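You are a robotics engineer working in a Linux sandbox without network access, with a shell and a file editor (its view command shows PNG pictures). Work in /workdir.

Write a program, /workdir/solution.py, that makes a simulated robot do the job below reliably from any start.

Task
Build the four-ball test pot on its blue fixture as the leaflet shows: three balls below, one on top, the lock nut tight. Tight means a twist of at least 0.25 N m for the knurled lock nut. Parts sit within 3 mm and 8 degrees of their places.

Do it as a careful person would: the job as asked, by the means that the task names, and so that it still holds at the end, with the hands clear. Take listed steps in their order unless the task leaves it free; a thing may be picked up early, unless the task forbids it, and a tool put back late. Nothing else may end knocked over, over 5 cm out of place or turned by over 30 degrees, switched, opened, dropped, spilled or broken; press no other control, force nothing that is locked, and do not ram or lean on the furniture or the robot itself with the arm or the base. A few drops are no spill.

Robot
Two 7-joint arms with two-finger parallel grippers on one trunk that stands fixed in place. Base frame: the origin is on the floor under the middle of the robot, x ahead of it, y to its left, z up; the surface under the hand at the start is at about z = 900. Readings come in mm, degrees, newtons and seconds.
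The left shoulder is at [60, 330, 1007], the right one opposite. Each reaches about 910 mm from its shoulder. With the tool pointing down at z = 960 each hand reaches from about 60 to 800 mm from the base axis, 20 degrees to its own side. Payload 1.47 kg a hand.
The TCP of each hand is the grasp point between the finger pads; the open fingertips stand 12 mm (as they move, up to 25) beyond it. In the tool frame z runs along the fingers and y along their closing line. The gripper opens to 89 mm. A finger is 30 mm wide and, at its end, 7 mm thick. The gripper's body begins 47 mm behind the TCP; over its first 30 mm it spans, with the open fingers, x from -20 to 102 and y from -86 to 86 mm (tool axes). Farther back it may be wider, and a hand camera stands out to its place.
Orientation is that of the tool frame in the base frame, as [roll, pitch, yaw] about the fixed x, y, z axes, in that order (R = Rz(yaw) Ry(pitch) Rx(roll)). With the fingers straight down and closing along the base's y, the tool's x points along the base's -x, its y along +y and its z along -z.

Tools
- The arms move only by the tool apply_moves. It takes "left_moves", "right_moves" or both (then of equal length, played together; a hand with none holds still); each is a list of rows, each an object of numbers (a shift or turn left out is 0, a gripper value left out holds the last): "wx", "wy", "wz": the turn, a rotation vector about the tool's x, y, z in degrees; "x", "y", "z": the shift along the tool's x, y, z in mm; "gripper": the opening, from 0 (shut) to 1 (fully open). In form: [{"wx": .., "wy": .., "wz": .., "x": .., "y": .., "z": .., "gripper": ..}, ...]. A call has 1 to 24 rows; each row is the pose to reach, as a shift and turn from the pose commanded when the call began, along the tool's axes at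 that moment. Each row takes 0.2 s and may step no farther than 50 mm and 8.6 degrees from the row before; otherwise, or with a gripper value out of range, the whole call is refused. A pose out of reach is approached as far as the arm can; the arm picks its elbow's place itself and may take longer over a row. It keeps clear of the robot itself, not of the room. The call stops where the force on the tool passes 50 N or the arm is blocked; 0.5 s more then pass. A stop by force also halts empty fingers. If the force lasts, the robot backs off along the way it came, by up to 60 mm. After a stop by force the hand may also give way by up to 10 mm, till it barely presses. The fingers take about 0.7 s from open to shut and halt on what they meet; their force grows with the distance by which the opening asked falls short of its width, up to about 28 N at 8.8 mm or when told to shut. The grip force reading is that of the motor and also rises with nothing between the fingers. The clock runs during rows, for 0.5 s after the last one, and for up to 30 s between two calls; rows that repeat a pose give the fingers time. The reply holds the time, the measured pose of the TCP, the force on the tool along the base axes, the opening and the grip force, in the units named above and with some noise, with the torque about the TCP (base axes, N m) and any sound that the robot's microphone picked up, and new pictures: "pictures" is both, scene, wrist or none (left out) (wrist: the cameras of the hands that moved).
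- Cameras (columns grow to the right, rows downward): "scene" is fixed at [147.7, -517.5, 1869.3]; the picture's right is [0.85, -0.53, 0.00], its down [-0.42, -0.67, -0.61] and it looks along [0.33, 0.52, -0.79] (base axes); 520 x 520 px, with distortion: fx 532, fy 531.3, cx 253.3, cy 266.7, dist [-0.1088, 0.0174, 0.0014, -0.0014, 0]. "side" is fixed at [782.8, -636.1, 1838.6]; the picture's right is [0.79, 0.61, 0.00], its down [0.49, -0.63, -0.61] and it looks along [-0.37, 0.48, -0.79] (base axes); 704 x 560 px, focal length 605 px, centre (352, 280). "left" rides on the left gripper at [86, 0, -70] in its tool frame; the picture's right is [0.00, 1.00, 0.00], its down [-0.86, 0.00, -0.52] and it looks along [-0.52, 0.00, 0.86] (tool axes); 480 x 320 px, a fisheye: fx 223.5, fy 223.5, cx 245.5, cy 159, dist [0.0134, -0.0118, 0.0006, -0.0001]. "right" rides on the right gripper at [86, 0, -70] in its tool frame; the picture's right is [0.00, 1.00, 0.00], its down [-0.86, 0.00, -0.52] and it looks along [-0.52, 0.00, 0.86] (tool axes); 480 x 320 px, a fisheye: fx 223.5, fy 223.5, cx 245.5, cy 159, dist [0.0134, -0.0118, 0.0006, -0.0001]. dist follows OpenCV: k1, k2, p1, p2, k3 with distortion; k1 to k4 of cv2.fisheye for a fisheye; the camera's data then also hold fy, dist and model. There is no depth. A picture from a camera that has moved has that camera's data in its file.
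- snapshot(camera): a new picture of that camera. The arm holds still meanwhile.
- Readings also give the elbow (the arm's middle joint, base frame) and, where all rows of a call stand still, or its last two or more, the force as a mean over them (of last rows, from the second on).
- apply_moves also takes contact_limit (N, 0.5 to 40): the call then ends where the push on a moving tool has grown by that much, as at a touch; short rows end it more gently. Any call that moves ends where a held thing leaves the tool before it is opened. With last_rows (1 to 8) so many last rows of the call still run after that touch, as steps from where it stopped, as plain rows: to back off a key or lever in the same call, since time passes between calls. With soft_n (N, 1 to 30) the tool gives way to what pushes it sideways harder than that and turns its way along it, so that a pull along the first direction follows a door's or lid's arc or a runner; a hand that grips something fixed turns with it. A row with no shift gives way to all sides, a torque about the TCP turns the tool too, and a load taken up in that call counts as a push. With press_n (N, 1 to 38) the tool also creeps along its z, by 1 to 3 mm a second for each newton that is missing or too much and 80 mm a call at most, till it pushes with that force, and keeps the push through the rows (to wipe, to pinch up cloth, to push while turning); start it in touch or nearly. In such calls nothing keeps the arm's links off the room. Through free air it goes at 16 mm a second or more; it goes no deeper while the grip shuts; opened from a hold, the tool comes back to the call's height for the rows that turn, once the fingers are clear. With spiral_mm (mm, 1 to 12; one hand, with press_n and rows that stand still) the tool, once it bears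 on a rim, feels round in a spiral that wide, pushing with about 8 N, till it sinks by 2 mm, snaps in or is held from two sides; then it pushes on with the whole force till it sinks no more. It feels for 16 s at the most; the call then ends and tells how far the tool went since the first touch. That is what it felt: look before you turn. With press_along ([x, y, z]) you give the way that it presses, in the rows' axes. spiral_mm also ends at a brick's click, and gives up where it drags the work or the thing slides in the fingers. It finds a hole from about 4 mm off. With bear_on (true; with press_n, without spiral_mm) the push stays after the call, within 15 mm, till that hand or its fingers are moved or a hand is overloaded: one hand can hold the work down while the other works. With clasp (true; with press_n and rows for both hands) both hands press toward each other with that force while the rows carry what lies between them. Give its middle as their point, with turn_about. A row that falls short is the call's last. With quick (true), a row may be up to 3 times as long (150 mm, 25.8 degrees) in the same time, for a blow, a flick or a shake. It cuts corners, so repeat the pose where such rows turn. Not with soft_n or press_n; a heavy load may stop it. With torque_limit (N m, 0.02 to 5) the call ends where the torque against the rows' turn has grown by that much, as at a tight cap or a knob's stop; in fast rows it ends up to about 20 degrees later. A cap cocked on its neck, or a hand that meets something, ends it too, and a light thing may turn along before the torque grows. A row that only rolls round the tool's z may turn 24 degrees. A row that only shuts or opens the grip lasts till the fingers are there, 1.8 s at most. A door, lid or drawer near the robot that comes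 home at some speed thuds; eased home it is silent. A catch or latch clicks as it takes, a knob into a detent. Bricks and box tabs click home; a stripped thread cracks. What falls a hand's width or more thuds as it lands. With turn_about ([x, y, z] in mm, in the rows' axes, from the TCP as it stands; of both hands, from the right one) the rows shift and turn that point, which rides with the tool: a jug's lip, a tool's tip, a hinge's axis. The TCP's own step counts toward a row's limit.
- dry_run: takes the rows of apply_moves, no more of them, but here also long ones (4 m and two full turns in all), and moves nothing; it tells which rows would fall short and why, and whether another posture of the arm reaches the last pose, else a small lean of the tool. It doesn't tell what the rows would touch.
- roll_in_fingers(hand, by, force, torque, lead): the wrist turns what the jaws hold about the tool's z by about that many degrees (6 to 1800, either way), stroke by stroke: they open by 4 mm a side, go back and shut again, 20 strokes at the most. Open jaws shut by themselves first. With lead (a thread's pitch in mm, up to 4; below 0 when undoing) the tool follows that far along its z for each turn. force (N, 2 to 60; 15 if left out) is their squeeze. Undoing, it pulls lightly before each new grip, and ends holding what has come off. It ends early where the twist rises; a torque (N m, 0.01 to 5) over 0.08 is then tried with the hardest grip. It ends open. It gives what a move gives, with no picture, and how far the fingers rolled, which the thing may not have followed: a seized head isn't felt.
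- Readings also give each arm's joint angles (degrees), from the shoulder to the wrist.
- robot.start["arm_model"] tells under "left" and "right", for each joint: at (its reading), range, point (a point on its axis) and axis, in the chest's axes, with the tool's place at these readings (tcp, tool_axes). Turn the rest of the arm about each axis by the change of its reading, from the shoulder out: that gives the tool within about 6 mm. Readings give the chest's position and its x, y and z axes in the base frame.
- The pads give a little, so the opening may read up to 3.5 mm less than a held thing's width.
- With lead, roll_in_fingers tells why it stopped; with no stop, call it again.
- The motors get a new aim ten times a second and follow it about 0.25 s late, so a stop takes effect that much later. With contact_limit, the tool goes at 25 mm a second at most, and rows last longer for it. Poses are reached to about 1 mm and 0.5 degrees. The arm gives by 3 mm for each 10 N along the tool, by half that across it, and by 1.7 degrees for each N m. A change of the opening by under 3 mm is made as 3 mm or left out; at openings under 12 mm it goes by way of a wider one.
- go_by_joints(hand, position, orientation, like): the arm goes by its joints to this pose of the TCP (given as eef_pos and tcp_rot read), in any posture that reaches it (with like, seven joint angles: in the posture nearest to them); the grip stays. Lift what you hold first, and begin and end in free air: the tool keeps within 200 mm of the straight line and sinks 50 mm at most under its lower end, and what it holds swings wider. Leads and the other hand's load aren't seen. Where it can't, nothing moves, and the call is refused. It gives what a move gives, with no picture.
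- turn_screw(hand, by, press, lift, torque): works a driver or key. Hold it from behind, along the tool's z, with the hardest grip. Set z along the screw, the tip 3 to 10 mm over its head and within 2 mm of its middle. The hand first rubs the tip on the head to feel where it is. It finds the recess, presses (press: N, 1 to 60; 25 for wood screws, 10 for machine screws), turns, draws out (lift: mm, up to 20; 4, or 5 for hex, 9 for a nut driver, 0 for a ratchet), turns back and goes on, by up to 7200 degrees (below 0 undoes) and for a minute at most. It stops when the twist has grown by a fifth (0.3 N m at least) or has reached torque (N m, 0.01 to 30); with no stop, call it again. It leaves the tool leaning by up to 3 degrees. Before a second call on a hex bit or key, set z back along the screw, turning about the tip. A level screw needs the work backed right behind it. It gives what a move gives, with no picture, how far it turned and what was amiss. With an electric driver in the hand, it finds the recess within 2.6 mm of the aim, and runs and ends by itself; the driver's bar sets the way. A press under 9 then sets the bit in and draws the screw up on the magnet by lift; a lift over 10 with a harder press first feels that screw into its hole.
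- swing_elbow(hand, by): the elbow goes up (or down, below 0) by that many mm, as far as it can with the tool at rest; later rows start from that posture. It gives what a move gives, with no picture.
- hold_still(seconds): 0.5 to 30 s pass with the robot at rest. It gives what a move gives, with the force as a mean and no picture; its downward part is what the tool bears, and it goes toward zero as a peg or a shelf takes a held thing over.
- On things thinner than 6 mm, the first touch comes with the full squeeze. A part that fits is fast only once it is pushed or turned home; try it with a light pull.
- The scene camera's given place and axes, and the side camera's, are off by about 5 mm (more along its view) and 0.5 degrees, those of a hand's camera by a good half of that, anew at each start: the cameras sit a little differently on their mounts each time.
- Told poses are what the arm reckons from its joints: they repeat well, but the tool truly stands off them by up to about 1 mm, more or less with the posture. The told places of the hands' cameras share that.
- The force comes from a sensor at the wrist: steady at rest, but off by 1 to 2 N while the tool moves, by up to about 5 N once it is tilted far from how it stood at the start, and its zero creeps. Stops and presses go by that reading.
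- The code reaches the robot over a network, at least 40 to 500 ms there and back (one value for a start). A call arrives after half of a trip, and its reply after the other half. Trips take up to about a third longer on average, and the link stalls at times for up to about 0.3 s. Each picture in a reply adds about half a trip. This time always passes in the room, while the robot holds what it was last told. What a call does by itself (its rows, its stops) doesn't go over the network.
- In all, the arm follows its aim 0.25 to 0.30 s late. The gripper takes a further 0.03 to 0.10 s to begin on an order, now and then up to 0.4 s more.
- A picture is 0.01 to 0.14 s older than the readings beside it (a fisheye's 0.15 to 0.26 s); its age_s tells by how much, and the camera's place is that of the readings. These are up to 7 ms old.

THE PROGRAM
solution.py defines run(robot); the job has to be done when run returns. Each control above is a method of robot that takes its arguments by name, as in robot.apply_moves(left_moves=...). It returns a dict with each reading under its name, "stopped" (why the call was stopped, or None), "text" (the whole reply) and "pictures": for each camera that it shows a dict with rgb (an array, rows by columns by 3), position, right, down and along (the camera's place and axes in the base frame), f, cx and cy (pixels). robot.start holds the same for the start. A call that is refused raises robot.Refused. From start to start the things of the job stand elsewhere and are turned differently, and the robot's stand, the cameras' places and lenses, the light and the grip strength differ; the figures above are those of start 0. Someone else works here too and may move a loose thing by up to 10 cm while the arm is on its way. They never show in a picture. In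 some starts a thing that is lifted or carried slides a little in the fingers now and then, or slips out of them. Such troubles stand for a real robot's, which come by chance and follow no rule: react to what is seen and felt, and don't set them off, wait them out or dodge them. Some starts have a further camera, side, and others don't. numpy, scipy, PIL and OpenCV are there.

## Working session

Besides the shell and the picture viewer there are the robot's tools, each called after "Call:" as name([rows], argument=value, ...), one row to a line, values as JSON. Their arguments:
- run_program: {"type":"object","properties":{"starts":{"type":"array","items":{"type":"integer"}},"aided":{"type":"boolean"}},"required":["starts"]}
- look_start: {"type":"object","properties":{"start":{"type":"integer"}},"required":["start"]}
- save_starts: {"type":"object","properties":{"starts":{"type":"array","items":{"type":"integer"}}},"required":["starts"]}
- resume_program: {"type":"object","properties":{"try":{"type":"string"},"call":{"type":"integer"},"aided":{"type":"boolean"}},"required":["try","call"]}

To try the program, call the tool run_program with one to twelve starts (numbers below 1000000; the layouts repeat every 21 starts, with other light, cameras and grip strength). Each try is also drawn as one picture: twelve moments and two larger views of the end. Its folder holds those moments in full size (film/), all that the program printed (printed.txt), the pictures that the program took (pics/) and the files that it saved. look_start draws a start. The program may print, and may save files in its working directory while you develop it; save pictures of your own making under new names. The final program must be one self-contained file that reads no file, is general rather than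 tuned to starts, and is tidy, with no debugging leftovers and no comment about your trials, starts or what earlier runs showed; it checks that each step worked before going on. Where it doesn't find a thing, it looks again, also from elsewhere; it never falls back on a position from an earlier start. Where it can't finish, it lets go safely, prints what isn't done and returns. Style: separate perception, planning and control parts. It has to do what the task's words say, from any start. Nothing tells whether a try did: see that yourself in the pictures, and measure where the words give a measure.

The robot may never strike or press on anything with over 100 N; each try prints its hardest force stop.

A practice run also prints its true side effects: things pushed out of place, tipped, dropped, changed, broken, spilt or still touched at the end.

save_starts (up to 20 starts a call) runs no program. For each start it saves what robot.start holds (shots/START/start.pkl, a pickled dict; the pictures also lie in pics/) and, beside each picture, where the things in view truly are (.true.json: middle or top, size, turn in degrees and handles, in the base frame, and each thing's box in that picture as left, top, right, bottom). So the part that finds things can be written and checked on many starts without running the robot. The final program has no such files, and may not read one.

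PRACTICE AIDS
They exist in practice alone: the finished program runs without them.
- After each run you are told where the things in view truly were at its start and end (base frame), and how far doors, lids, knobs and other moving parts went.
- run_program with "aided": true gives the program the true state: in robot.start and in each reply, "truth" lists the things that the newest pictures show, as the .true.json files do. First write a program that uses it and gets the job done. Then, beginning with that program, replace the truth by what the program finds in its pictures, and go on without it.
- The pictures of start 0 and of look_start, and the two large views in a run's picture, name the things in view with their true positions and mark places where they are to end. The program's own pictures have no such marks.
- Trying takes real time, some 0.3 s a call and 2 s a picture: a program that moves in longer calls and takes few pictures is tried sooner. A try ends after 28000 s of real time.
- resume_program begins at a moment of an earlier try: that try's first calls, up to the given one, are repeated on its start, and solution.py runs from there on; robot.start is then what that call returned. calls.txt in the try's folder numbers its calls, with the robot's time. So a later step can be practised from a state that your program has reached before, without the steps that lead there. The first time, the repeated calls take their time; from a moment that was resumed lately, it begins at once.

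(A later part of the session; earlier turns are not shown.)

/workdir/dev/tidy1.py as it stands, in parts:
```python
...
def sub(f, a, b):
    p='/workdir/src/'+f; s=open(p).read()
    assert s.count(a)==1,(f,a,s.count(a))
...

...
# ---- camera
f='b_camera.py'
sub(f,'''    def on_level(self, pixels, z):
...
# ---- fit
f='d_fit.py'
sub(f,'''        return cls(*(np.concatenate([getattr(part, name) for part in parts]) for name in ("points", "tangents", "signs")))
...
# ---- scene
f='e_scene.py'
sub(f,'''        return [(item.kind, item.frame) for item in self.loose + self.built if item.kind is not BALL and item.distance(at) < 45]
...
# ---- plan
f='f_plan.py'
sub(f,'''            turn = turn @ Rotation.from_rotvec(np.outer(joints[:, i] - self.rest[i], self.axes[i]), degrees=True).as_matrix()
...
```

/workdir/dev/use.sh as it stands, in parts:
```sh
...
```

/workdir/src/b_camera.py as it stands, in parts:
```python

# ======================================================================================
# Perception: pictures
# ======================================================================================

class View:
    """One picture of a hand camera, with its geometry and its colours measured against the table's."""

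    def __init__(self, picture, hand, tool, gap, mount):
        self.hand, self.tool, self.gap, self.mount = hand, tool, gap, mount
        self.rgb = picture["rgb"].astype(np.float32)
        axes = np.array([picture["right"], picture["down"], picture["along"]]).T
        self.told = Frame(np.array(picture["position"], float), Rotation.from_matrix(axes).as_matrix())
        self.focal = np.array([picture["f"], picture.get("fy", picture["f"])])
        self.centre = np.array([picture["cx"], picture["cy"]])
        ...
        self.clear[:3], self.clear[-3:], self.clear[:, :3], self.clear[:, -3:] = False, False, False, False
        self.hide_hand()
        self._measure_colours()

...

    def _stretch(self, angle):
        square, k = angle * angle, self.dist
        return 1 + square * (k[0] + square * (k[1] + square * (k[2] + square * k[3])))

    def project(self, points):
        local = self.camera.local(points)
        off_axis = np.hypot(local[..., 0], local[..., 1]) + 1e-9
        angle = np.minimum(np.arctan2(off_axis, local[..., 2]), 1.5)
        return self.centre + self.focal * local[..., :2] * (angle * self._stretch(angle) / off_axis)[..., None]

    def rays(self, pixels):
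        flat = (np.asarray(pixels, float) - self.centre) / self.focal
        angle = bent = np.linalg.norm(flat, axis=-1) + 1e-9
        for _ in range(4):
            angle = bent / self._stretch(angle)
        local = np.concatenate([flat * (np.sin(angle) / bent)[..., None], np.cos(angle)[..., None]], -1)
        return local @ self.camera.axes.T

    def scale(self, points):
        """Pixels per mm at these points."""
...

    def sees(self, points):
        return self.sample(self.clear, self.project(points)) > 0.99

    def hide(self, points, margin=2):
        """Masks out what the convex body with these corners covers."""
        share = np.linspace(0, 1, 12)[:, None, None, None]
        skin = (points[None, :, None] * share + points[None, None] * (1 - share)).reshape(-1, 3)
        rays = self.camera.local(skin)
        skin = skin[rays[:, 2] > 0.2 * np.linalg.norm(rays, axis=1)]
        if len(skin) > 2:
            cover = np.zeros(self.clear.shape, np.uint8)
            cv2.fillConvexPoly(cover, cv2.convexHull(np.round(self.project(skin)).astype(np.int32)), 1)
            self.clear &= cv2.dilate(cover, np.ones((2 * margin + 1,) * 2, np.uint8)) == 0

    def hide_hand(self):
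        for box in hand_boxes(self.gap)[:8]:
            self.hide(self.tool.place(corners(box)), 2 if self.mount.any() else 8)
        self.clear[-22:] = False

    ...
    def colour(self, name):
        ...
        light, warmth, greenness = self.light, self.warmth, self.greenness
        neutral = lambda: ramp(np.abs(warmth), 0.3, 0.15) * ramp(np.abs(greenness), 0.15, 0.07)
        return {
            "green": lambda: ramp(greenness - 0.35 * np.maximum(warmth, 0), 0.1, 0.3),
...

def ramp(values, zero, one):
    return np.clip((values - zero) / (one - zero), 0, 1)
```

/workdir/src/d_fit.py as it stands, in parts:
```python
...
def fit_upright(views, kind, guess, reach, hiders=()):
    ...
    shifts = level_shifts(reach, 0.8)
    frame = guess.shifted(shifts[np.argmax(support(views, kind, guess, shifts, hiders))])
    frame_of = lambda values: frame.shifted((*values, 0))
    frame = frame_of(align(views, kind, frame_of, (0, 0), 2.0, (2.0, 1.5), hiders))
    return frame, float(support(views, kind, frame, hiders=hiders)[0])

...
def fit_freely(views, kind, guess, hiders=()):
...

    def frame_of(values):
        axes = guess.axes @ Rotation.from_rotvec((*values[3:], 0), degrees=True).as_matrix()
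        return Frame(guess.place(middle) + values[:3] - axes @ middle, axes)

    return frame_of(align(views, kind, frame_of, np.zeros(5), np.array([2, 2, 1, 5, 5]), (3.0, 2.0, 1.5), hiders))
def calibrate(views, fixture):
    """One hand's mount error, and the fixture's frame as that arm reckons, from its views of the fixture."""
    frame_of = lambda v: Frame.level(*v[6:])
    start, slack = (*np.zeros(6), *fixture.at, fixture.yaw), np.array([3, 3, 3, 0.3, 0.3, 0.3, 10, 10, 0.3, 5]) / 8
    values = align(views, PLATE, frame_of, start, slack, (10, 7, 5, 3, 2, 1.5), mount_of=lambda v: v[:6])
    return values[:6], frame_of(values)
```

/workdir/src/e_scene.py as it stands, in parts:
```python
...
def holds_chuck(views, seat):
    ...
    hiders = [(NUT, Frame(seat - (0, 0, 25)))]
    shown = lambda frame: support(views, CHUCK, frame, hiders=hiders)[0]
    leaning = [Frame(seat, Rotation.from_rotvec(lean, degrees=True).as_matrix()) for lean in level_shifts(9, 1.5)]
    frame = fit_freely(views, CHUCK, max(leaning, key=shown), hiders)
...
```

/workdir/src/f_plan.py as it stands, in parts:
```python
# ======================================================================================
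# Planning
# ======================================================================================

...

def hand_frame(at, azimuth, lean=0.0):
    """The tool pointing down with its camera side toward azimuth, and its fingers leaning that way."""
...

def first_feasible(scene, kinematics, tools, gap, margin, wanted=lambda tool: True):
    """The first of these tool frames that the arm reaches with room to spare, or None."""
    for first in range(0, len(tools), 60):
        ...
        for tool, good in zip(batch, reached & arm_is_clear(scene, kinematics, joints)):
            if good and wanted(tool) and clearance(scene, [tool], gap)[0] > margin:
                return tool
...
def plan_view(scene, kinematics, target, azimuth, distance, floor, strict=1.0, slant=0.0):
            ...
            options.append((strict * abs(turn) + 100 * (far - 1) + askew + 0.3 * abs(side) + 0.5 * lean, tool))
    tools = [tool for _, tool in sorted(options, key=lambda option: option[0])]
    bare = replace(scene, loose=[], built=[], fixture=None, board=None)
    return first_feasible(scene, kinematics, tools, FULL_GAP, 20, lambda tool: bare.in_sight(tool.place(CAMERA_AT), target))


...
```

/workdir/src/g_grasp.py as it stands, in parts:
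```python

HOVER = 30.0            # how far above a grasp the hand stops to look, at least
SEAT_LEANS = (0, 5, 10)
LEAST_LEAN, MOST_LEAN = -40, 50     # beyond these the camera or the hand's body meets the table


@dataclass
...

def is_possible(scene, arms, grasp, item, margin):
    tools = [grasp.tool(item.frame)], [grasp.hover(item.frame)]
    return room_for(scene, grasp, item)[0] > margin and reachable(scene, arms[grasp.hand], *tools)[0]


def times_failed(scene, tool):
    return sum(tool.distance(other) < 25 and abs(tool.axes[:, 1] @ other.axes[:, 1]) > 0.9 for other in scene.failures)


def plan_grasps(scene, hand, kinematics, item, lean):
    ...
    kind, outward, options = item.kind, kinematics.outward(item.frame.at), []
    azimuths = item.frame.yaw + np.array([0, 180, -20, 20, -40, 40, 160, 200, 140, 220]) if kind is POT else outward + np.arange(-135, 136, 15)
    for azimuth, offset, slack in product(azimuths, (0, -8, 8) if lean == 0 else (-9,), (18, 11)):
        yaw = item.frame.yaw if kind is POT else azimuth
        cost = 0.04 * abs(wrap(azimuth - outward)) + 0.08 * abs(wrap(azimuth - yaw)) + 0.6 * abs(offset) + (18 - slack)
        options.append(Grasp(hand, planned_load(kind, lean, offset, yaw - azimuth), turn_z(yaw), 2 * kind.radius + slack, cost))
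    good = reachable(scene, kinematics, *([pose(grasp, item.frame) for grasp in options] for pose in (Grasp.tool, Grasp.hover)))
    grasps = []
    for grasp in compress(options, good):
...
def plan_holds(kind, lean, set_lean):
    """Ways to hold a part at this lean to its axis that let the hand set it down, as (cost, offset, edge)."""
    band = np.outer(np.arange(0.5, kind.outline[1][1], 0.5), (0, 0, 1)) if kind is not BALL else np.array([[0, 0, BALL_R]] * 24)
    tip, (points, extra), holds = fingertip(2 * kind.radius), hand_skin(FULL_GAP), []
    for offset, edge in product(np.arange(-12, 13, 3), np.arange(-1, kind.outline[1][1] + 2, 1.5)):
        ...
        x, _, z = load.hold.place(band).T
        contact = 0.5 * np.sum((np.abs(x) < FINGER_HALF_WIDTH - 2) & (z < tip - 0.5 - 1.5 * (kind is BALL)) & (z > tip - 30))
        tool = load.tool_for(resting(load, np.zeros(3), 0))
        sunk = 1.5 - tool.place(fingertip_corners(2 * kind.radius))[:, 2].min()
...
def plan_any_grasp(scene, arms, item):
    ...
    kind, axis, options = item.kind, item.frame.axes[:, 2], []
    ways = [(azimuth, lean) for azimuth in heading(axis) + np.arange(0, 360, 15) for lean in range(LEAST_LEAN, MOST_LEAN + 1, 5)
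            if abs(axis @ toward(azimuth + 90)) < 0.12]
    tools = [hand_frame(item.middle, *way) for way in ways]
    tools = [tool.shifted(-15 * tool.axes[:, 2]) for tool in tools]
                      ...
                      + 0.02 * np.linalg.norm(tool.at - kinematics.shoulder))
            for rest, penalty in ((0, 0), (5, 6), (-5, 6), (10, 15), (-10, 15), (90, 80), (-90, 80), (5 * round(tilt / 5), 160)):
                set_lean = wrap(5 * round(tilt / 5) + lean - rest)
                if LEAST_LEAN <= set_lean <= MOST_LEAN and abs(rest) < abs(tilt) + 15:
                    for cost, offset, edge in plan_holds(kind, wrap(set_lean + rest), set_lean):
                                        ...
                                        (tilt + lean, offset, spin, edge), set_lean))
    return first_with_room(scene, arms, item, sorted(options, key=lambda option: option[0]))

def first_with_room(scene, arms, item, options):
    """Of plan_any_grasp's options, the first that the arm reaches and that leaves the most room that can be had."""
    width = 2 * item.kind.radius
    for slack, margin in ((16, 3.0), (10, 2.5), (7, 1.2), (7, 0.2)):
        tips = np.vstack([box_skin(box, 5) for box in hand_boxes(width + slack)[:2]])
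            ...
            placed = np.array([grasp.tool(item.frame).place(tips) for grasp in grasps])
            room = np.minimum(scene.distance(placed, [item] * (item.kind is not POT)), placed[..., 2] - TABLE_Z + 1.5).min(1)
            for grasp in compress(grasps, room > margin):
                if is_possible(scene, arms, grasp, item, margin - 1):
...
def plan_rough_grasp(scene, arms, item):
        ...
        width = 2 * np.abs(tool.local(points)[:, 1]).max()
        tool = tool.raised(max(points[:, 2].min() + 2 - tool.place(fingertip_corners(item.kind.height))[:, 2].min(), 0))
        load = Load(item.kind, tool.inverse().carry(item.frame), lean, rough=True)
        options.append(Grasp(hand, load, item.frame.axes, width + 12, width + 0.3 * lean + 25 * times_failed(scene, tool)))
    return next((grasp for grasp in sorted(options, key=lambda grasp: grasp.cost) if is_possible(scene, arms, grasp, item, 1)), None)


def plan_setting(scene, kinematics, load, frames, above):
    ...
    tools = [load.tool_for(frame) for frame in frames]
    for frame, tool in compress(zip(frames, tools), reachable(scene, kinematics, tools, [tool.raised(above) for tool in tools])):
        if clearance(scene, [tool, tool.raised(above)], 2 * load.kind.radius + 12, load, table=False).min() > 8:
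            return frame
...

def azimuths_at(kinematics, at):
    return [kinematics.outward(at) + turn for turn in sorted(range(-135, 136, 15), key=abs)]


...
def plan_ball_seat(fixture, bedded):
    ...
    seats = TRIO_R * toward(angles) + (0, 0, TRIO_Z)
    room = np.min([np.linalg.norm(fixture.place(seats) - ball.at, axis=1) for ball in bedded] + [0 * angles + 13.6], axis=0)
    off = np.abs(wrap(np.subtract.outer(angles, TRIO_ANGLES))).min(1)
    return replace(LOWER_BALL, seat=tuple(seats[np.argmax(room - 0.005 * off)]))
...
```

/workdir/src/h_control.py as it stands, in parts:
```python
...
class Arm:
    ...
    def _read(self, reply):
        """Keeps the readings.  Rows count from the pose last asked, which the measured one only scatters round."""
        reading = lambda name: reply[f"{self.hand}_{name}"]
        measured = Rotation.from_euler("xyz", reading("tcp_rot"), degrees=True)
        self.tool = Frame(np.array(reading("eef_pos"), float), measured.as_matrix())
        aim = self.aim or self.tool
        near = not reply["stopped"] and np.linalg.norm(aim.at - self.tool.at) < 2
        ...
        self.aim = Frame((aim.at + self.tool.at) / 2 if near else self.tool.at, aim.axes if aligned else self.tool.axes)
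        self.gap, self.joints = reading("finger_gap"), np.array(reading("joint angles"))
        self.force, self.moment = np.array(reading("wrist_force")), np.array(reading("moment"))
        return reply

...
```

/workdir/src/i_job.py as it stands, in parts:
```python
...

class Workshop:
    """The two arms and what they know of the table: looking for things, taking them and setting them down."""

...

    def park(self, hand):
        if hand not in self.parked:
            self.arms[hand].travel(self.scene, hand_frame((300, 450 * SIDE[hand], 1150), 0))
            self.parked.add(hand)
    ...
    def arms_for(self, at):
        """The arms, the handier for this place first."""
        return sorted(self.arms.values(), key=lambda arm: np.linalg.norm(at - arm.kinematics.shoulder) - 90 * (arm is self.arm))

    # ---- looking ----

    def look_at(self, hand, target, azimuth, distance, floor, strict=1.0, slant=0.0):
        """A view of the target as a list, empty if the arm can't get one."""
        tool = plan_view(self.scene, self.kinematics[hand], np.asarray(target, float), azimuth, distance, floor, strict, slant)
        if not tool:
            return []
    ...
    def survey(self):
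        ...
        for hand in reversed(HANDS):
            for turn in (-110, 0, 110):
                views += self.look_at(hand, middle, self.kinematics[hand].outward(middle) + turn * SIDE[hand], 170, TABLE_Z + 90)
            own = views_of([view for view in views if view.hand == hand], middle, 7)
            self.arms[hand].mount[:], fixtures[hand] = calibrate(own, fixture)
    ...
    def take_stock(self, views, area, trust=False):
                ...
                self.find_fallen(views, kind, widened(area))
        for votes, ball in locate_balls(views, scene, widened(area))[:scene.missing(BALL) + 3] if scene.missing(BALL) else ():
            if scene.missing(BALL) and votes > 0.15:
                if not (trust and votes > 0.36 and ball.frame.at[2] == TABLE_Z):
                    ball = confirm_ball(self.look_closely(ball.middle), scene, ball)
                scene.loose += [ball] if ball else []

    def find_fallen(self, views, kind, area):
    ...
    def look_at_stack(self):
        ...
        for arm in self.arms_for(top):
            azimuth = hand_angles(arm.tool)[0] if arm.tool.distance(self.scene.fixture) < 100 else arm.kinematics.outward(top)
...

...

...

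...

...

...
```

```bash
cd /workdir; cat > dev/tidy2.py <<'E'
def sub(f, a, b):
    p='/workdir/src/'+f; s=open(p).read()
    assert s.count(a)==1,(f,a,s.count(a))
    open(p,'w').write(s.replace(a,b))

f='b_camera.py'
sub(f,'''    def rays(self, pixels):
        flat = (np.asarray(pixels, float) - self.centre) / self.focal
        angle = bent = np.linalg.norm(flat, axis=-1) + 1e-9
        for _ in range(4):
            angle = bent / self._stretch(angle)
        local = np.concatenate([flat * (np.sin(angle) / bent)[..., None], np.cos(angle)[..., None]], -1)
        return local @ self.camera.axes.T

''','')
sub(f,'''    def _stretch(self, angle):
        square, k = angle * angle, self.dist
        return 1 + square * (k[0] + square * (k[1] + square * (k[2] + square * k[3])))

    def project(self, points):
        local = self.camera.local(points)
        off_axis = np.hypot(local[..., 0], local[..., 1]) + 1e-9
        angle = np.minimum(np.arctan2(off_axis, local[..., 2]), 1.5)
        return self.centre + self.focal * local[..., :2] * (angle * self._stretch(angle) / off_axis)[..., None]
''','''    def project(self, points):
        """The pixels of these points, by the fisheye's model."""
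        local = self.camera.local(points)
        off_axis = np.hypot(local[..., 0], local[..., 1]) + 1e-9
        angle = np.minimum(np.arctan2(off_axis, local[..., 2]), 1.5)
        square, k = angle * angle, self.dist
        stretch = 1 + square * (k[0] + square * (k[1] + square * (k[2] + square * k[3])))
        return self.centre + self.focal * local[..., :2] * (angle * stretch / off_axis)[..., None]
''')
sub(f,'''    def sees(self, points):
''','''    def sees(self, points):
        """Which points are in the picture and not behind the hand."""
''')
sub(f,'''    def hide(self, points, margin=2):
''','''    def _hide(self, points, margin):
''')
sub(f,'''    def hide_hand(self):
        for box in hand_boxes(self.gap)[:8]:
            self.hide(''','''    def _hide_hand(self):
        for box in hand_boxes(self.gap)[:8]:
            self._hide(''')
sub(f,'''        self.hide_hand()
''','''        self._hide_hand()
''')
sub(f,'''        skin = (points[None, :, None] * share + points[None, None] * (1 - share)).reshape(-1, 3)
        rays = self.camera.local(skin)
        skin = skin[rays[:, 2] > 0.2 * np.linalg.norm(rays, axis=1)]
        if len(skin) > 2:
            cover = np.zeros(self.clear.shape, np.uint8)
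            cv2.fillConvexPoly(cover, cv2.convexHull(np.round(self.project(skin)).astype(np.int32)), 1)
''','''        body = (points[None, :, None] * share + points[None, None] * (1 - share)).reshape(-1, 3)
        rays = self.camera.local(body)
        body = body[rays[:, 2] > 0.2 * np.linalg.norm(rays, axis=1)]
        if len(body) > 2:
            cover = np.zeros(self.clear.shape, np.uint8)
            cv2.fillConvexPoly(cover, cv2.convexHull(np.round(self.project(body)).astype(np.int32)), 1)
''')
sub(f,'''        neutral = lambda: ramp(np.abs(warmth), 0.3, 0.15) * ramp(np.abs(greenness), 0.15, 0.07)
        return {''','''
        def neutral():
            return ramp(np.abs(warmth), 0.3, 0.15) * ramp(np.abs(greenness), 0.15, 0.07)

        return {''')
sub(f,'''def ramp(values, zero, one):
''','''def ramp(values, zero, one):
    """Goes from 0 to 1 as the values go from zero to one, and stays there."""
''')

f='d_fit.py'
sub(f,'''    frame = guess.shifted(shifts[np.argmax(support(views, kind, guess, shifts, hiders))])
    frame_of = lambda values: frame.shifted((*values, 0))
    frame = frame_of(align(views, kind, frame_of, (0, 0), 2.0, (2.0, 1.5), hiders))
''','''    rough = guess.shifted(shifts[np.argmax(support(views, kind, guess, shifts, hiders))])

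    def frame_of(values):
        return rough.shifted((*values, 0))

    frame = frame_of(align(views, kind, frame_of, (0, 0), 2.0, (2.0, 1.5), hiders))
''')
sub(f,'''    frame_of = lambda v: Frame.level(*v[6:])
    start, slack''','''    def frame_of(values):
        return Frame.level(*values[6:])

    start, slack''')
sub(f,'''mount_of=lambda v: v[:6])''','''mount_of=lambda values: values[:6])''')

f='e_scene.py'
sub(f,'''    shown = lambda frame: support(views, CHUCK, frame, hiders=hiders)[0]
''','''
    def shown(frame):
        return support(views, CHUCK, frame, hiders=hiders)[0]

''')

f='f_plan.py'
sub(f,'''    return first_feasible(scene, kinematics, tools, FULL_GAP, 20, lambda tool: bare.in_sight(tool.place(CAMERA_AT), target))
''','''    return first_feasible(scene, kinematics, tools, lambda tool: bare.in_sight(tool.place(CAMERA_AT), target))
''')
sub(f,'''def first_feasible(scene, kinematics, tools, gap, margin, wanted=lambda tool: True):
    """The first of these tool frames that the arm reaches with room to spare, or None."""''','''def first_feasible(scene, kinematics, tools, wanted):
    """The first wanted one of these tool frames that the open hand reaches with room to spare, or None."""''')
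sub(f,'''clearance(scene, [tool], gap)[0] > margin:''','''clearance(scene, [tool], FULL_GAP)[0] > 20:''')
sub(f,'''    tools = [tool for _, tool in sorted(options, key=lambda option: option[0])]
''','''    tools = [tool for _, tool in cheapest_first(options)]
''')
sub(f,'''def hand_frame(at,''','''def cheapest_first(options):
    """Tuples that begin with a cost, the lowest first."""
    return sorted(options, key=lambda option: option[0])


def hand_frame(at,''')
sub(f,'''# Planning
''','''# Planning: the arm's reach, views and routes
''')

f='g_grasp.py'
sub(f,'''
HOVER = 30.0            # how far above a grasp the hand stops to look, at least
SEAT_LEANS = (0, 5, 10)
LEAST_LEAN, MOST_LEAN = -40, 50     # beyond these the camera or the hand's body meets the table
''','''
# ======================================================================================
# Planning: grasps and places to set things down
# ======================================================================================

HOVER = 30.0                        # how far above a grasp the hand stops to look, at least
SEAT_LEANS = (0, 5, 10)             # of the hand, with which it can bring a part to its seat
LEAST_LEAN, MOST_LEAN = -40, 50     # beyond these the camera or the hand's body meets the table
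HANDLE_TURNS = (0, 180, -20, 20, -40, 40, 160, 200, 140, 220)   # of the hand, that keep a finger off the pot's handle

# The tilts at which a fallen part can be set down, each with its cost: upright, nearly so, or on its side.
REST_TILTS = ((0, 0), (5, 6), (-5, 6), (10, 15), (-10, 15), (90, 80), (-90, 80))
''')
sub(f,'''    azimuths = item.frame.yaw + np.array([0, 180, -20, 20, -40, 40, 160, 200, 140, 220]) if kind is POT else outward + np.arange(-135, 136, 15)
''','''    azimuths = item.frame.yaw + np.array(HANDLE_TURNS) if kind is POT else outward + np.arange(-135, 136, 15)
''')
sub(f,'''        options.append(Grasp(hand, planned_load(kind, lean, offset, yaw - azimuth), turn_z(yaw), 2 * kind.radius + slack, cost))
    good = reachable(scene, kinematics, *([pose(grasp, item.frame) for grasp in options] for pose in (Grasp.tool, Grasp.hover)))
''','''        load = planned_load(kind, lean, offset, yaw - azimuth)
        options.append(Grasp(hand, load, turn_z(yaw), 2 * kind.radius + slack, cost))
    good = reachable(scene, kinematics, [grasp.tool(item.frame) for grasp in options],
                     [grasp.hover(item.frame) for grasp in options])
''')
sub(f,'''    band = np.outer(np.arange(0.5, kind.outline[1][1], 0.5), (0, 0, 1)) if kind is not BALL else np.array([[0, 0, BALL_R]] * 24)
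''','''    band = np.outer([BALL_R] * 24 if kind is BALL else np.arange(0.5, kind.outline[1][1], 0.5), (0, 0, 1))
''')
sub(f,'''        contact = 0.5 * np.sum((np.abs(x) < FINGER_HALF_WIDTH - 2) & (z < tip - 0.5 - 1.5 * (kind is BALL)) & (z > tip - 30))
''','''        on_pads = (np.abs(x) < FINGER_HALF_WIDTH - 2) & (z < tip - (2 if kind is BALL else 0.5)) & (z > tip - 30)
        contact = 0.5 * on_pads.sum()
''')
sub(f,'''    ways = [(azimuth, lean) for azimuth in heading(axis) + np.arange(0, 360, 15) for lean in range(LEAST_LEAN, MOST_LEAN + 1, 5)
            if abs(axis @ toward(azimuth + 90)) < 0.12]
''','''    azimuths = [azimuth for azimuth in heading(axis) + np.arange(0, 360, 15) if abs(axis @ toward(azimuth + 90)) < 0.12]
    ways = list(product(azimuths, range(LEAST_LEAN, MOST_LEAN + 1, 5)))
''')
sub(f,'''            for rest, penalty in ((0, 0), (5, 6), (-5, 6), (10, 15), (-10, 15), (90, 80), (-90, 80), (5 * round(tilt / 5), 160)):
                set_lean = wrap(5 * round(tilt / 5) + lean - rest)
''','''            as_it_lies = 5 * round(tilt / 5)
            for rest, penalty in REST_TILTS + ((as_it_lies, 160),):
                set_lean = wrap(as_it_lies + lean - rest)
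''')
sub(f,'''first_with_room(scene, arms, item, sorted(options, key=lambda option: option[0]))''','''first_with_room(scene, arms, item, cheapest_first(options))''')
sub(f,'''    width = 2 * item.kind.radius
    for slack, margin''','''    width, skip = 2 * item.kind.radius, [item] * (item.kind is not POT)
    for slack, margin''')
sub(f,'''            room = np.minimum(scene.distance(placed, [item] * (item.kind is not POT)), placed[..., 2] - TABLE_Z + 1.5).min(1)
''','''            room = np.minimum(scene.distance(placed, skip), placed[..., 2] - TABLE_Z + 1.5).min(1)
''')
sub(f,'''        tool = tool.raised(max(points[:, 2].min() + 2 - tool.place(fingertip_corners(item.kind.height))[:, 2].min(), 0))
''','''        tips = tool.place(fingertip_corners(item.kind.height))
        tool = tool.raised(max(points[:, 2].min() + 2 - tips[:, 2].min(), 0))
''')
sub(f,'''        options.append(Grasp(hand, load, item.frame.axes, width + 12, width + 0.3 * lean + 25 * times_failed(scene, tool)))
    return next((grasp for grasp in sorted(options, key=lambda grasp: grasp.cost) if is_possible(scene, arms, grasp, item, 1)), None)
''','''        cost = width + 0.3 * lean + 25 * times_failed(scene, tool)
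        options.append(Grasp(hand, load, item.frame.axes, width + 12, cost))
    options.sort(key=lambda grasp: grasp.cost)
    return next((grasp for grasp in options if is_possible(scene, arms, grasp, item, 1)), None)
''')
sub(f,'''    for frame, tool in compress(zip(frames, tools), reachable(scene, kinematics, tools, [tool.raised(above) for tool in tools])):
''','''    good = reachable(scene, kinematics, tools, [tool.raised(above) for tool in tools])
    for frame, tool in compress(zip(frames, tools), good):
''')
sub(f,'''    room = np.min([np.linalg.norm(fixture.place(seats) - ball.at, axis=1) for ball in bedded] + [0 * angles + 13.6], axis=0)
''','''    room = np.full(len(angles), BALL.height + 0.9)
    for ball in bedded:
        room = np.minimum(room, np.linalg.norm(fixture.place(seats) - ball.at, axis=1))
''')
sub(f,'''def is_possible(scene, arms, grasp, item, margin):
''','''def is_possible(scene, arms, grasp, item, margin):
    """Whether the arm reaches the grasp with more than this room round the hand."""
''')
sub(f,'''def times_failed(scene, tool):
''','''def times_failed(scene, tool):
    """How often a grasp much like this one has not worked."""
''')
sub(f,'''def azimuths_at(kinematics, at):
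''','''def azimuths_at(kinematics, at):
    """Azimuths for the hand at this place, the easiest for the wrist first."""
''')

f='h_control.py'
sub(f,'''        reading = lambda name: reply[f"{self.hand}_{name}"]
        measured = Rotation.from_euler("xyz", reading("tcp_rot"), degrees=True)
        self.tool = Frame(np.array(reading("eef_pos"), float), measured.as_matrix())
''','''        measured = Rotation.from_euler("xyz", reply[f"{self.hand}_tcp_rot"], degrees=True)
        self.tool = Frame(np.array(reply[f"{self.hand}_eef_pos"], float), measured.as_matrix())
''')
sub(f,'''        self.gap, self.joints = reading("finger_gap"), np.array(reading("joint angles"))
        self.force, self.moment = np.array(reading("wrist_force")), np.array(reading("moment"))
''','''        self.gap, self.joints = reply[f"{self.hand}_finger_gap"], np.array(reply[f"{self.hand}_joint angles"])
''')

f='i_job.py'
sub(f,'''        return sorted(self.arms.values(), key=lambda arm: np.linalg.norm(at - arm.kinematics.shoulder) - 90 * (arm is self.arm))
''','''        return sorted(self.arms.values(),
                      key=lambda arm: np.linalg.norm(at - arm.kinematics.shoulder) - 90 * (arm is self.arm))
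''')
sub(f,'''        tool = plan_view(self.scene, self.kinematics[hand], np.asarray(target, float), azimuth, distance, floor, strict, slant)
''','''        target = np.asarray(target, float)
        tool = plan_view(self.scene, self.kinematics[hand], target, azimuth, distance, floor, strict, slant)
''')
sub(f,'''            for turn in (-110, 0, 110):
                views += self.look_at(hand, middle, self.kinematics[hand].outward(middle) + turn * SIDE[hand], 170, TABLE_Z + 90)
''','''            outward = self.kinematics[hand].outward(middle)
            for turn in (-110, 0, 110):
                views += self.look_at(hand, middle, outward + turn * SIDE[hand], 170, TABLE_Z + 90)
''')
sub(f,'''        for votes, ball in locate_balls(views, scene, widened(area))[:scene.missing(BALL) + 3] if scene.missing(BALL) else ():
            if scene.missing(BALL) and votes > 0.15:
                if not (trust and votes > 0.36 and ball.frame.at[2] == TABLE_Z):
                    ball = confirm_ball(self.look_closely(ball.middle), scene, ball)
                scene.loose += [ball] if ball else []
''','''        if scene.missing(BALL):
            self.find_balls(views, widened(area), trust)

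    def find_balls(self, views, area, trust):
        """Books what looks like the missing balls, once a close look has borne it out."""
        scene = self.scene
        for votes, ball in locate_balls(views, scene, area)[:scene.missing(BALL) + 3]:
            if scene.missing(BALL) and votes > 0.15:
                if not (trust and votes > 0.36 and ball.frame.at[2] == TABLE_Z):
                    ball = confirm_ball(self.look_closely(ball.middle), scene, ball)
                if ball:
                    scene.loose.append(ball)
''')
sub(f,'''            azimuth = hand_angles(arm.tool)[0] if arm.tool.distance(self.scene.fixture) < 100 else arm.kinematics.outward(top)
''','''            is_there = arm.tool.distance(self.scene.fixture) < 100
            azimuth = hand_angles(arm.tool)[0] if is_there else arm.kinematics.outward(top)
''')
sub(f,'''        """Screws the lock nut down till it takes the full twist without turning; takes it off again if it binds early."""
''','''        """Screws the lock nut down till it takes the full twist without turning; takes it off if it binds early."""
''')
sub(f,'''        """Sets down any load, clears the hands away and reports."""
        arm = self.arm
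        for action in (lambda: arm.load and self.free_hand(), lambda: arm.load and arm.set_down(), lambda: self.park(arm.hand)):
            try:
                action()
            except Trouble as trouble:
                print(f"Trouble: {trouble}.")
''','''        """Sets down any load, clears the hands away and reports."""
        if self.arm.load:
            attempt(self.free_hand)
        if self.arm.load:
            attempt(self.arm.set_down)
        attempt(self.park, self.arm.hand)
''')
sub(f,'''    def build(self):
        furthest = 0
        while self.checked < len(STEPS) and self.effort < PATIENCE:
            self.effort += 1
            try:
                self.advance()
                if self.checked > furthest:
                    self.effort, furthest = 0, self.checked
            except Trouble as trouble:
                print(f"Trouble: {trouble}.")
                if trouble.at is not None and self.fixtures:
                    self.doubts.append(trouble.at)
                    if np.linalg.norm((trouble.at - self.scene.fixture.at)[:2]) < 80:
                        self.checked = max(len(self.scene.built) - 1, 0)
''','''    def doubt(self, at):
        """Has this place looked over again and, if it is at the fixture, the last step checked again."""
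        self.doubts.append(at)
        if self.scene.fixture.distance(Frame(at)) < 80:
            self.checked = max(len(self.scene.built) - 1, 0)

    def build(self):
        """Goes on till all steps are checked, or till it no longer gets any further."""
        furthest = 0
        while self.checked < len(STEPS) and self.effort < PATIENCE:
            self.effort += 1
            trouble = attempt(self.advance)
            if trouble and trouble.at is not None and self.fixtures:
                self.doubt(trouble.at)
            if self.checked > furthest:
                self.effort, furthest = 0, self.checked
''')
sub(f,'''class Workshop:
''','''def attempt(action, *arguments):
    """Does something; reports and returns the trouble that it met, if any."""
    try:
        action(*arguments)
    except Trouble as trouble:
        print(f"Trouble: {trouble}.")
        return trouble
    return None


class Workshop:
''')
sub(f,'''    def park(self, hand):
''','''    def park(self, hand):
        """Takes a hand up and to its own side, clear of the work."""
''')
sub(f,'''    def move_aside(self, item, step):
''','''    def move_aside(self, item, step):
        """Takes a part as it lies and sets it down where, and as, it is easier to bring to its seat."""
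''')
sub(f,'''    def step_for(self, kind):
''','''    def step_for(self, kind):
        """The next open step that takes a part of this kind."""
''')
E
python3 dev/tidy2.py; awk 'length>120 {print FILENAME":"FNR": "$0}' src/*.py; grep -n "= lambda" src/*.py; for f in src/*.py; do head -3 $f | cat -A | cut -c1-30 | tr '\n' '|'; echo; done; cat dev/x_job.py dev/spy.py
```

```text
"""Builds the four-ball test p|$|The file has five parts: the c|
$|# ============================|# Perception: pictures$|
$|# ============================|# Perception: searching the ta|
$|# ============================|# Perception: fitting shapes t|
$|# ============================|# Perception: what stands wher|
$|# ============================|# Planning: the arm's reach, v|
$|# ============================|# Planning: grasps and places |
$|# ============================|# Control$|
$|$|# ============================|
exec(open('/workdir/dev/spy.py').read())
import state,json,os
def run(robot):
    robot=Rec(robot); note=_spy(robot); G=globals()
    job=robot.job=Job(robot)
    adv=Job.advance; seen=set()
    def adv2(s):
        state.dump(s,G,f'state{robot.calls}.pkl'); note('ADV built',len(s.scene.built),'checked',s.checked,'call',robot.calls); return adv(s)
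    Job.advance=adv2
    la=Job.look_around
    def la2(s,at,*a):
        n=robot.n; robot.seen={}; la(s,at,*a)
        note('AROUND',at,'snaps',n,robot.n,'|',' '.join(f"{k[0].split()[-1]}{t['centre']}T{t['tilt']}".replace(' ','') for k,t in robot.seen.items() if k[0] in _TN.values() and np.hypot(*(t['centre']-at)[:2])<190))
    Job.look_around=la2
    if os.path.exists('/workdir/dev/hook.py'): exec(open('/workdir/dev/hook.py').read(),{**G,'G':G,'job':job,'robot':robot,'note':note})
    if robot.start['clock']>1:
        r,i=open('/workdir/dev/resume.txt').read().split(); state.restore(job,G,f'/workdir/runs/{r}/state{i}.pkl')
    try: job.build()
    except SystemExit: print('exit'); return
    except Exception: traceback.print_exc(file=sys.stdout)
    state.dump(job,G,'state_end.pkl')
    job.finish(); print('clock',robot.last['clock'])
from rec import Rec
import builtins,traceback,pickle
_TN={'thrust disc':'bronze thrust disc','ball pot':'steel ball pot','ball cup':'black ball cup','clamp ring':'brass clamp ring','lock nut':'knurled lock nut','splash collar':'green splash collar','ball chuck':'black ball chuck','test ball':'steel test ball'}
def _spy(robot):
    def note(*a): robot.log.write('    # '+' '.join(map(str,a))+'\n'); robot.log.flush()
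    def truth(kind,at):
        ts=[t for t in (robot.last_truth or []) if t['name']==_TN[kind.name]]
        if not ts: return ''
        def foot(t): return np.array(t['centre'])-(0,0,round(kind.height)/2)-(32.5*toward(t['yaw']) if kind is POT else 0)
        t=min(ts,key=lambda t:np.linalg.norm(foot(t)-at)); return f"true-est {foot(t)-at} tilt {t['tilt']}"+(f" yaw {t['yaw']}" if kind is POT else '')
    G=globals()
    def wrapf(name,fmt):
        f=G[name]
        def g(*a,**k):
            r=f(*a,**k); note(name,fmt(a,r)); return r
        G[name]=g
    wrapf('relocate',lambda a,r:f"{a[1].kind.name} {a[1].frame.at} -> "+('None' if r is None else f"{r.at} yaw {r.yaw:.1f} "+truth(a[1].kind,r.at)))
    wrapf('refit_load',lambda a,r:f"{a[1].kind.name} {a[1].hold.at} -> "+('None' if r is None else f"{r.hold.at} tilt {a[0].tool.carry(r.hold).tilt:.1f} yaw {a[0].tool.carry(r.hold).yaw:.1f} "+truth(a[1].kind,a[0].tool.place(r.hold.at))))
    wrapf('calibrate',lambda a,r:f"{a[0][0].hand} {r[0]} {r[1].at} {r[1].yaw:.2f}")
    wrapf('locate_parts',lambda a,r:' '.join(f"{i.kind.name.split()[-1]}{i.frame.at[:2].round()}" for i in r))
    wrapf('locate_balls',lambda a,r:' '.join(f"{v:.2f}{i.frame.at.round()}" for v,i in r[:6]))
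    wrapf('trio_error',lambda a,r:f'{r:.0f}')
    wrapf('is_seated',lambda a,r:f'{a[1].kind.name} {r}')
    def _c(a,r):
        H=[(NUT,Frame(a[1]-(0,0,25)))]; sh=lambda f:support(a[0],CHUCK,f,hiders=H)[0]
        f=fit_freely(a[0],CHUCK,max([Frame(a[1], Rotation.from_rotvec(l, degrees=True).as_matrix()) for l in level_shifts(9, 1.5)],key=sh),H)
        return f'{r} s{sh(f):.2f} T{f.tilt:.1f} dz{f.at[2]-a[1][2]:.1f} col{colour_support(a[0],CHUCK,f):.2f} n{len(a[0])} '+truth(CHUCK,a[1])
    wrapf('holds_chuck',_c)
    wrapf('confirm_ball',lambda a,r:f"{a[2].frame.at} -> {r and r.frame.at} "+truth(BALL,a[2].frame.at))
    wrapf('fit_fallen',lambda a,r:f'{a[2].name} near {a[3].round()} s{r[0]:.2f} mid {r[1].middle} T{r[1].frame.tilt:.0f} true '+' '.join(f"{t['centre']}T{t['tilt']}" for k,t in robot.seen.items() if k[0]==_TN[a[2].name]))
    wrapf('hollowness',lambda a,r:f'{r:.3f}')
    wrapf('locate_bedded',lambda a,r:f'{len(r)}')
    def _g(a,r):
        if not r: return 'None'
        az,l=hand_angles(r.tool(a[2].frame)); return f'{a[2].kind.name} T{a[2].frame.tilt:.0f} {r.hand} az{az:.0f} lean{l:.0f}->{r.load.lean} gap{r.gap:.0f} cost{r.cost:.0f}'
    wrapf('plan_any_grasp',_g); wrapf('plan_rough_grasp',_g)
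    init=Trouble.__init__
    def tinit(s,*a): init(s,*a); note('TROUBLE',*a)
    Trouble.__init__=tinit
    look=Arm.look
    def look2(s):
        v=look(s); pickle.dump(s.mount,open(f'mount_{s.hand}.pkl','wb'))
        fx=getattr(robot,'job',None) and robot.job.scene.fixture
        if fx and robot.last_truth and robot.job.scene.built and s.load is None:
            o=[f"{t['name'].split()[-1]}{(np.array(t['centre'])-fx.at).round()}"+(f"T{t['tilt']}" if t['tilt'] else '') for t in robot.last_truth if np.hypot(*(np.array(t['centre'])-fx.at)[:2])<42 and t['name'] in _TN.values()]
            if np.hypot(*(s.tool.at-fx.at)[:2])<110 and s.tool.at[2]<1090: note('stack',' '.join(o))
        return v
    Arm.look=look2
    return note
```

```bash
cd /workdir; python3 - <<'E'
import glob
for i,f in enumerate(sorted(glob.glob('src/*.py'))):
    s=open(f).read().strip('\n')+'\n'
    open(f,'w').write(('\n\n' if i else '')+s)
E
cat src/*.py > solution.py; python3 -m py_compile solution.py; wc solution.py; grep -n -B3 -A2 "^# =====" solution.py | head -40; sed -n 1,60p dev/t_mock.py
```

```text
  2236  13179 110199 solution.py
15-from scipy.optimize import least_squares
16-from scipy.spatial.transform import Rotation
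17-
18:# ======================================================================================
19-# Catalogue
20:# ======================================================================================
21-
22-HANDS = ("left", "right")
--
213-        return float(np.linalg.norm(self.at[:2] - other.at[:2]))
214-
215-
216:# ======================================================================================
217-# Perception: pictures
218:# ======================================================================================
219-
220-class View:
--
347-    return np.clip((values - zero) / (one - zero), 0, 1)
348-
349-
350:# ======================================================================================
351-# Perception: searching the table
352:# ======================================================================================
353-
354-class Chart:
--
521-    return blur(chart.vote("ball", base + 1.2 * BALL_R, evidence, 0.3), 1.0 / chart.step)
522-
523-
524:# ======================================================================================
525-# Perception: fitting shapes to edges
526:# ======================================================================================
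527-
528-@dataclass
--
783-    return values[:6], frame_of(values)
784-
785-
786:# ======================================================================================
# kinematic mock of the job with displaced parts: finds dead ends of the planners
from t_fall import *
from t_plan import true_scene
import lib,io,contextlib
G=lib.__dict__
def layouts():
    L={}
    for r in sorted(glob.glob('runs/0[23]*_start*')):
        S=sorted(glob.glob(r+'/state[0-9]*.pkl'),key=lambda f:int(re.findall(r'state(\d+)',f)[0]))
        if len(S)>1 and os.path.exists(r+'/start.pkl'):
            try: sc=getscene(S[1])
            except Exception: continue
            if len(sc.loose)==11 and not sc.built and sc.leaflet: L[int(r.split('start')[1])%21]=(S[1],r+'/start.pkl')
    return L
class FakeRobot:
    def __init__(s,st): s.start={**st,'pictures':{}}
class FakeView:
    def __init__(s,arm): s.hand=arm.hand; s.tool=arm.tool
def follow(s,tools,**o):
    if not o and not s.kinematics.inverse(tools[-1:])[1][0]: STAT.append(f'unreach {tools[-1].at.round()}')
    s.joints=posture_near(s.kinematics,s.joints,tools[len(tools)//2]); s.joints=posture_near(s.kinematics,s.joints,tools[-1]); s.aim=s.tool=tools[-1]; return False
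def swing(s,goal,p): s.aim=s.tool=goal; s.joints=p
def set_gap(s,g): s.gap=float(np.clip(g,0,89))
def grip(s,load): s.load=load; s.gap=2*load.kind.radius-1
Arm.follow,Arm.swing,Arm.set_gap,Arm.grip,Arm.look=follow,swing,set_gap,grip,lambda s:FakeView(s)
Arm.roll=lambda s,t,**o:((720,False) if JOB.turned<1400 else (0,True))
G.update(relocate=lambda v,i,*a:i.frame,refit_load=lambda v,l:l,is_seated=lambda *a:True,holds_chuck=lambda V,s:len(V)>1,
  locate_bedded=lambda v,f:[i.frame for i in JOB.scene.built if i.kind is BALL],trio_error=lambda *a:TRIO.pop() if TRIO else 0)
t0=Workshop.touch
Workshop.touch=lambda s,h:0*t0(s,h)
def stock(s,views,area,trust=False):
    if len(views)<3: STAT.append(f'views {len(views)} at {np.mean(area,0).round()}')
Workshop.take_stock=stock
def displace(sc,it,rng,tilted):
    for _ in range(200):
        f=Frame(it.frame.at*(1,1,0)+(0,0,900)+rng.uniform(60,100)*toward(rng.uniform(0,360)),it.frame.axes); rest=replace(sc,loose=[o for o in sc.loose if o is not it])
        if tilted and it.kind is not BALL:
            ax=turn_z(rng.uniform(0,360))@turn_y(rng.choice([90,180]) if it.kind in(NUT,CHUCK) else 180 if it.kind in (CUP,RING) else 0); f=Frame(f.at,ax); f=f.raised(900-f.place(skin(it.kind))[:,2].min())
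        if rest.distance(f.place(skin(it.kind))).min()>(1 if tilted else 4) and f.at[0]>330: it.frame=f; return
if __name__=='__main__':
  L=layouts(); tilted=len(sys.argv)>3
  for seed in range(int(sys.argv[1]),int(sys.argv[2])):
    rng=np.random.default_rng(seed); n=seed%21; t1=time.time()
    sc,st=(getscene(L[n][0]),L[n][1]) if n in L else (true_scene(n),f'shots/{n}/start.pkl')
    JOB=job=Job(FakeRobot(pickle.load(open(st,'rb')))); job.scene=sc; job.fixtures={h:sc.fixture for h in HANDS}; STAT=[]; TRIO=[30]
    moved=set(); fe=Job.fetch
    def fetch(step,job=job):
        for it in [i for i in job.scene.loose if i.kind is step.kind][:1]:
            if len(job.scene.built) not in moved:
                moved.add(len(job.scene.built))
                if rng.random()<.6:
                    displace(job.scene,it,rng,tilted); job.doubts.append(it.frame.at)
                    if it.kind is BALL or tilted:
                        k=len(job.look_closely(it.middle))
                        if k<2: STAT.append(f'close {k} at {it.middle.round()}')
                    return
        return fe(job,step)
    job.fetch=fetch; out=io.StringIO()
    with contextlib.redirect_stdout(out): job.build(); job.finish()
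    T=out.getvalue().splitlines(); U=sorted(set(T[:-1]))
```

```bash
cd /workdir; (timeout 500 python3 dev/t_mock.py 0 8 > v/m0.txt 2>&1 &) ; timeout 500 python3 dev/t_mock.py 21 26 t > v/m1.txt 2>&1; sleep 20; cut -c1-200 v/m0.txt v/m1.txt
```

```text
0 0 ok 11 25s [] [] 
1 1 ok 11 27s [] [] 
2 2 ok 11 22s [] [] 
3 3 ok 11 25s [] [] 
4 4 ok 11 34s [] [] 
5 5 ok 11 33s [] [] 
6 6 ok 11 29s [] [] 
21 0 ok 11 33s [] [] 
22 1 ok 11 40s [] [] 
23 2 ok 11 32s [] [] 
24 3 ok 11 34s [] [] 
25 4 ok 11 46s [] [] 
```

```bash
cd /workdir; cat dev/hook_drop.py; cp solution.py final_candidate_v2.py; cp dev/hook_drop.py dev/hook.py; dev/use.sh dev/x_job.py
```

```text
# forced drops in mid-carry (development only)
import numpy as np
rng=np.random.default_rng(int(abs(robot.start['pictures']['left']['position'][0])*1e4+abs(robot.start['pictures']['left']['cx'])*1e3)%1000003)
todo=set(int(i) for i in rng.choice(11,5,replace=False)) if robot.start['clock']<1 else set()
note('TODO',todo)
def _mk(line):
    def line2(s,goal,pace=40.):
        k=len(job.scene.built)
        if s.load and k in todo and s.load.kind is STEPS[k].kind and s.aim.distance(goal)>50 and goal.distance(job.scene.fixture)<40:
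            todo.discard(k); D=s.aim.distance(goal)
            left=min(rng.uniform(10,75) if rng.random()<.6 else rng.uniform(0,D),D-1)
            tools=s.kinematics.between(s.aim,goal,3.,1.); i=min(int(len(tools)*(1-left/D)),len(tools)-1)
            line(s,tools[i],pace); step=s.aim.axes.T@(goal.at-s.aim.at); step*=min(1,24/np.linalg.norm(step))
            w=2*s.load.kind.radius
            note('DROP',s.load.kind.name,'left',round(left))
            s._rows([dict(x=float(step[0]*f),y=float(step[1]*f),z=float(step[2]*f),gripper=(w+6)/89) for f in (0,.5,1)]); s.aim=s.tool
            kind=s.load.kind; s.release()
            raise Slip(f'the {kind.name} was dropped',s.tool.at)
        return line(s,goal,pace)
    return line2
Arm.line=_mk(Arm.line)
```

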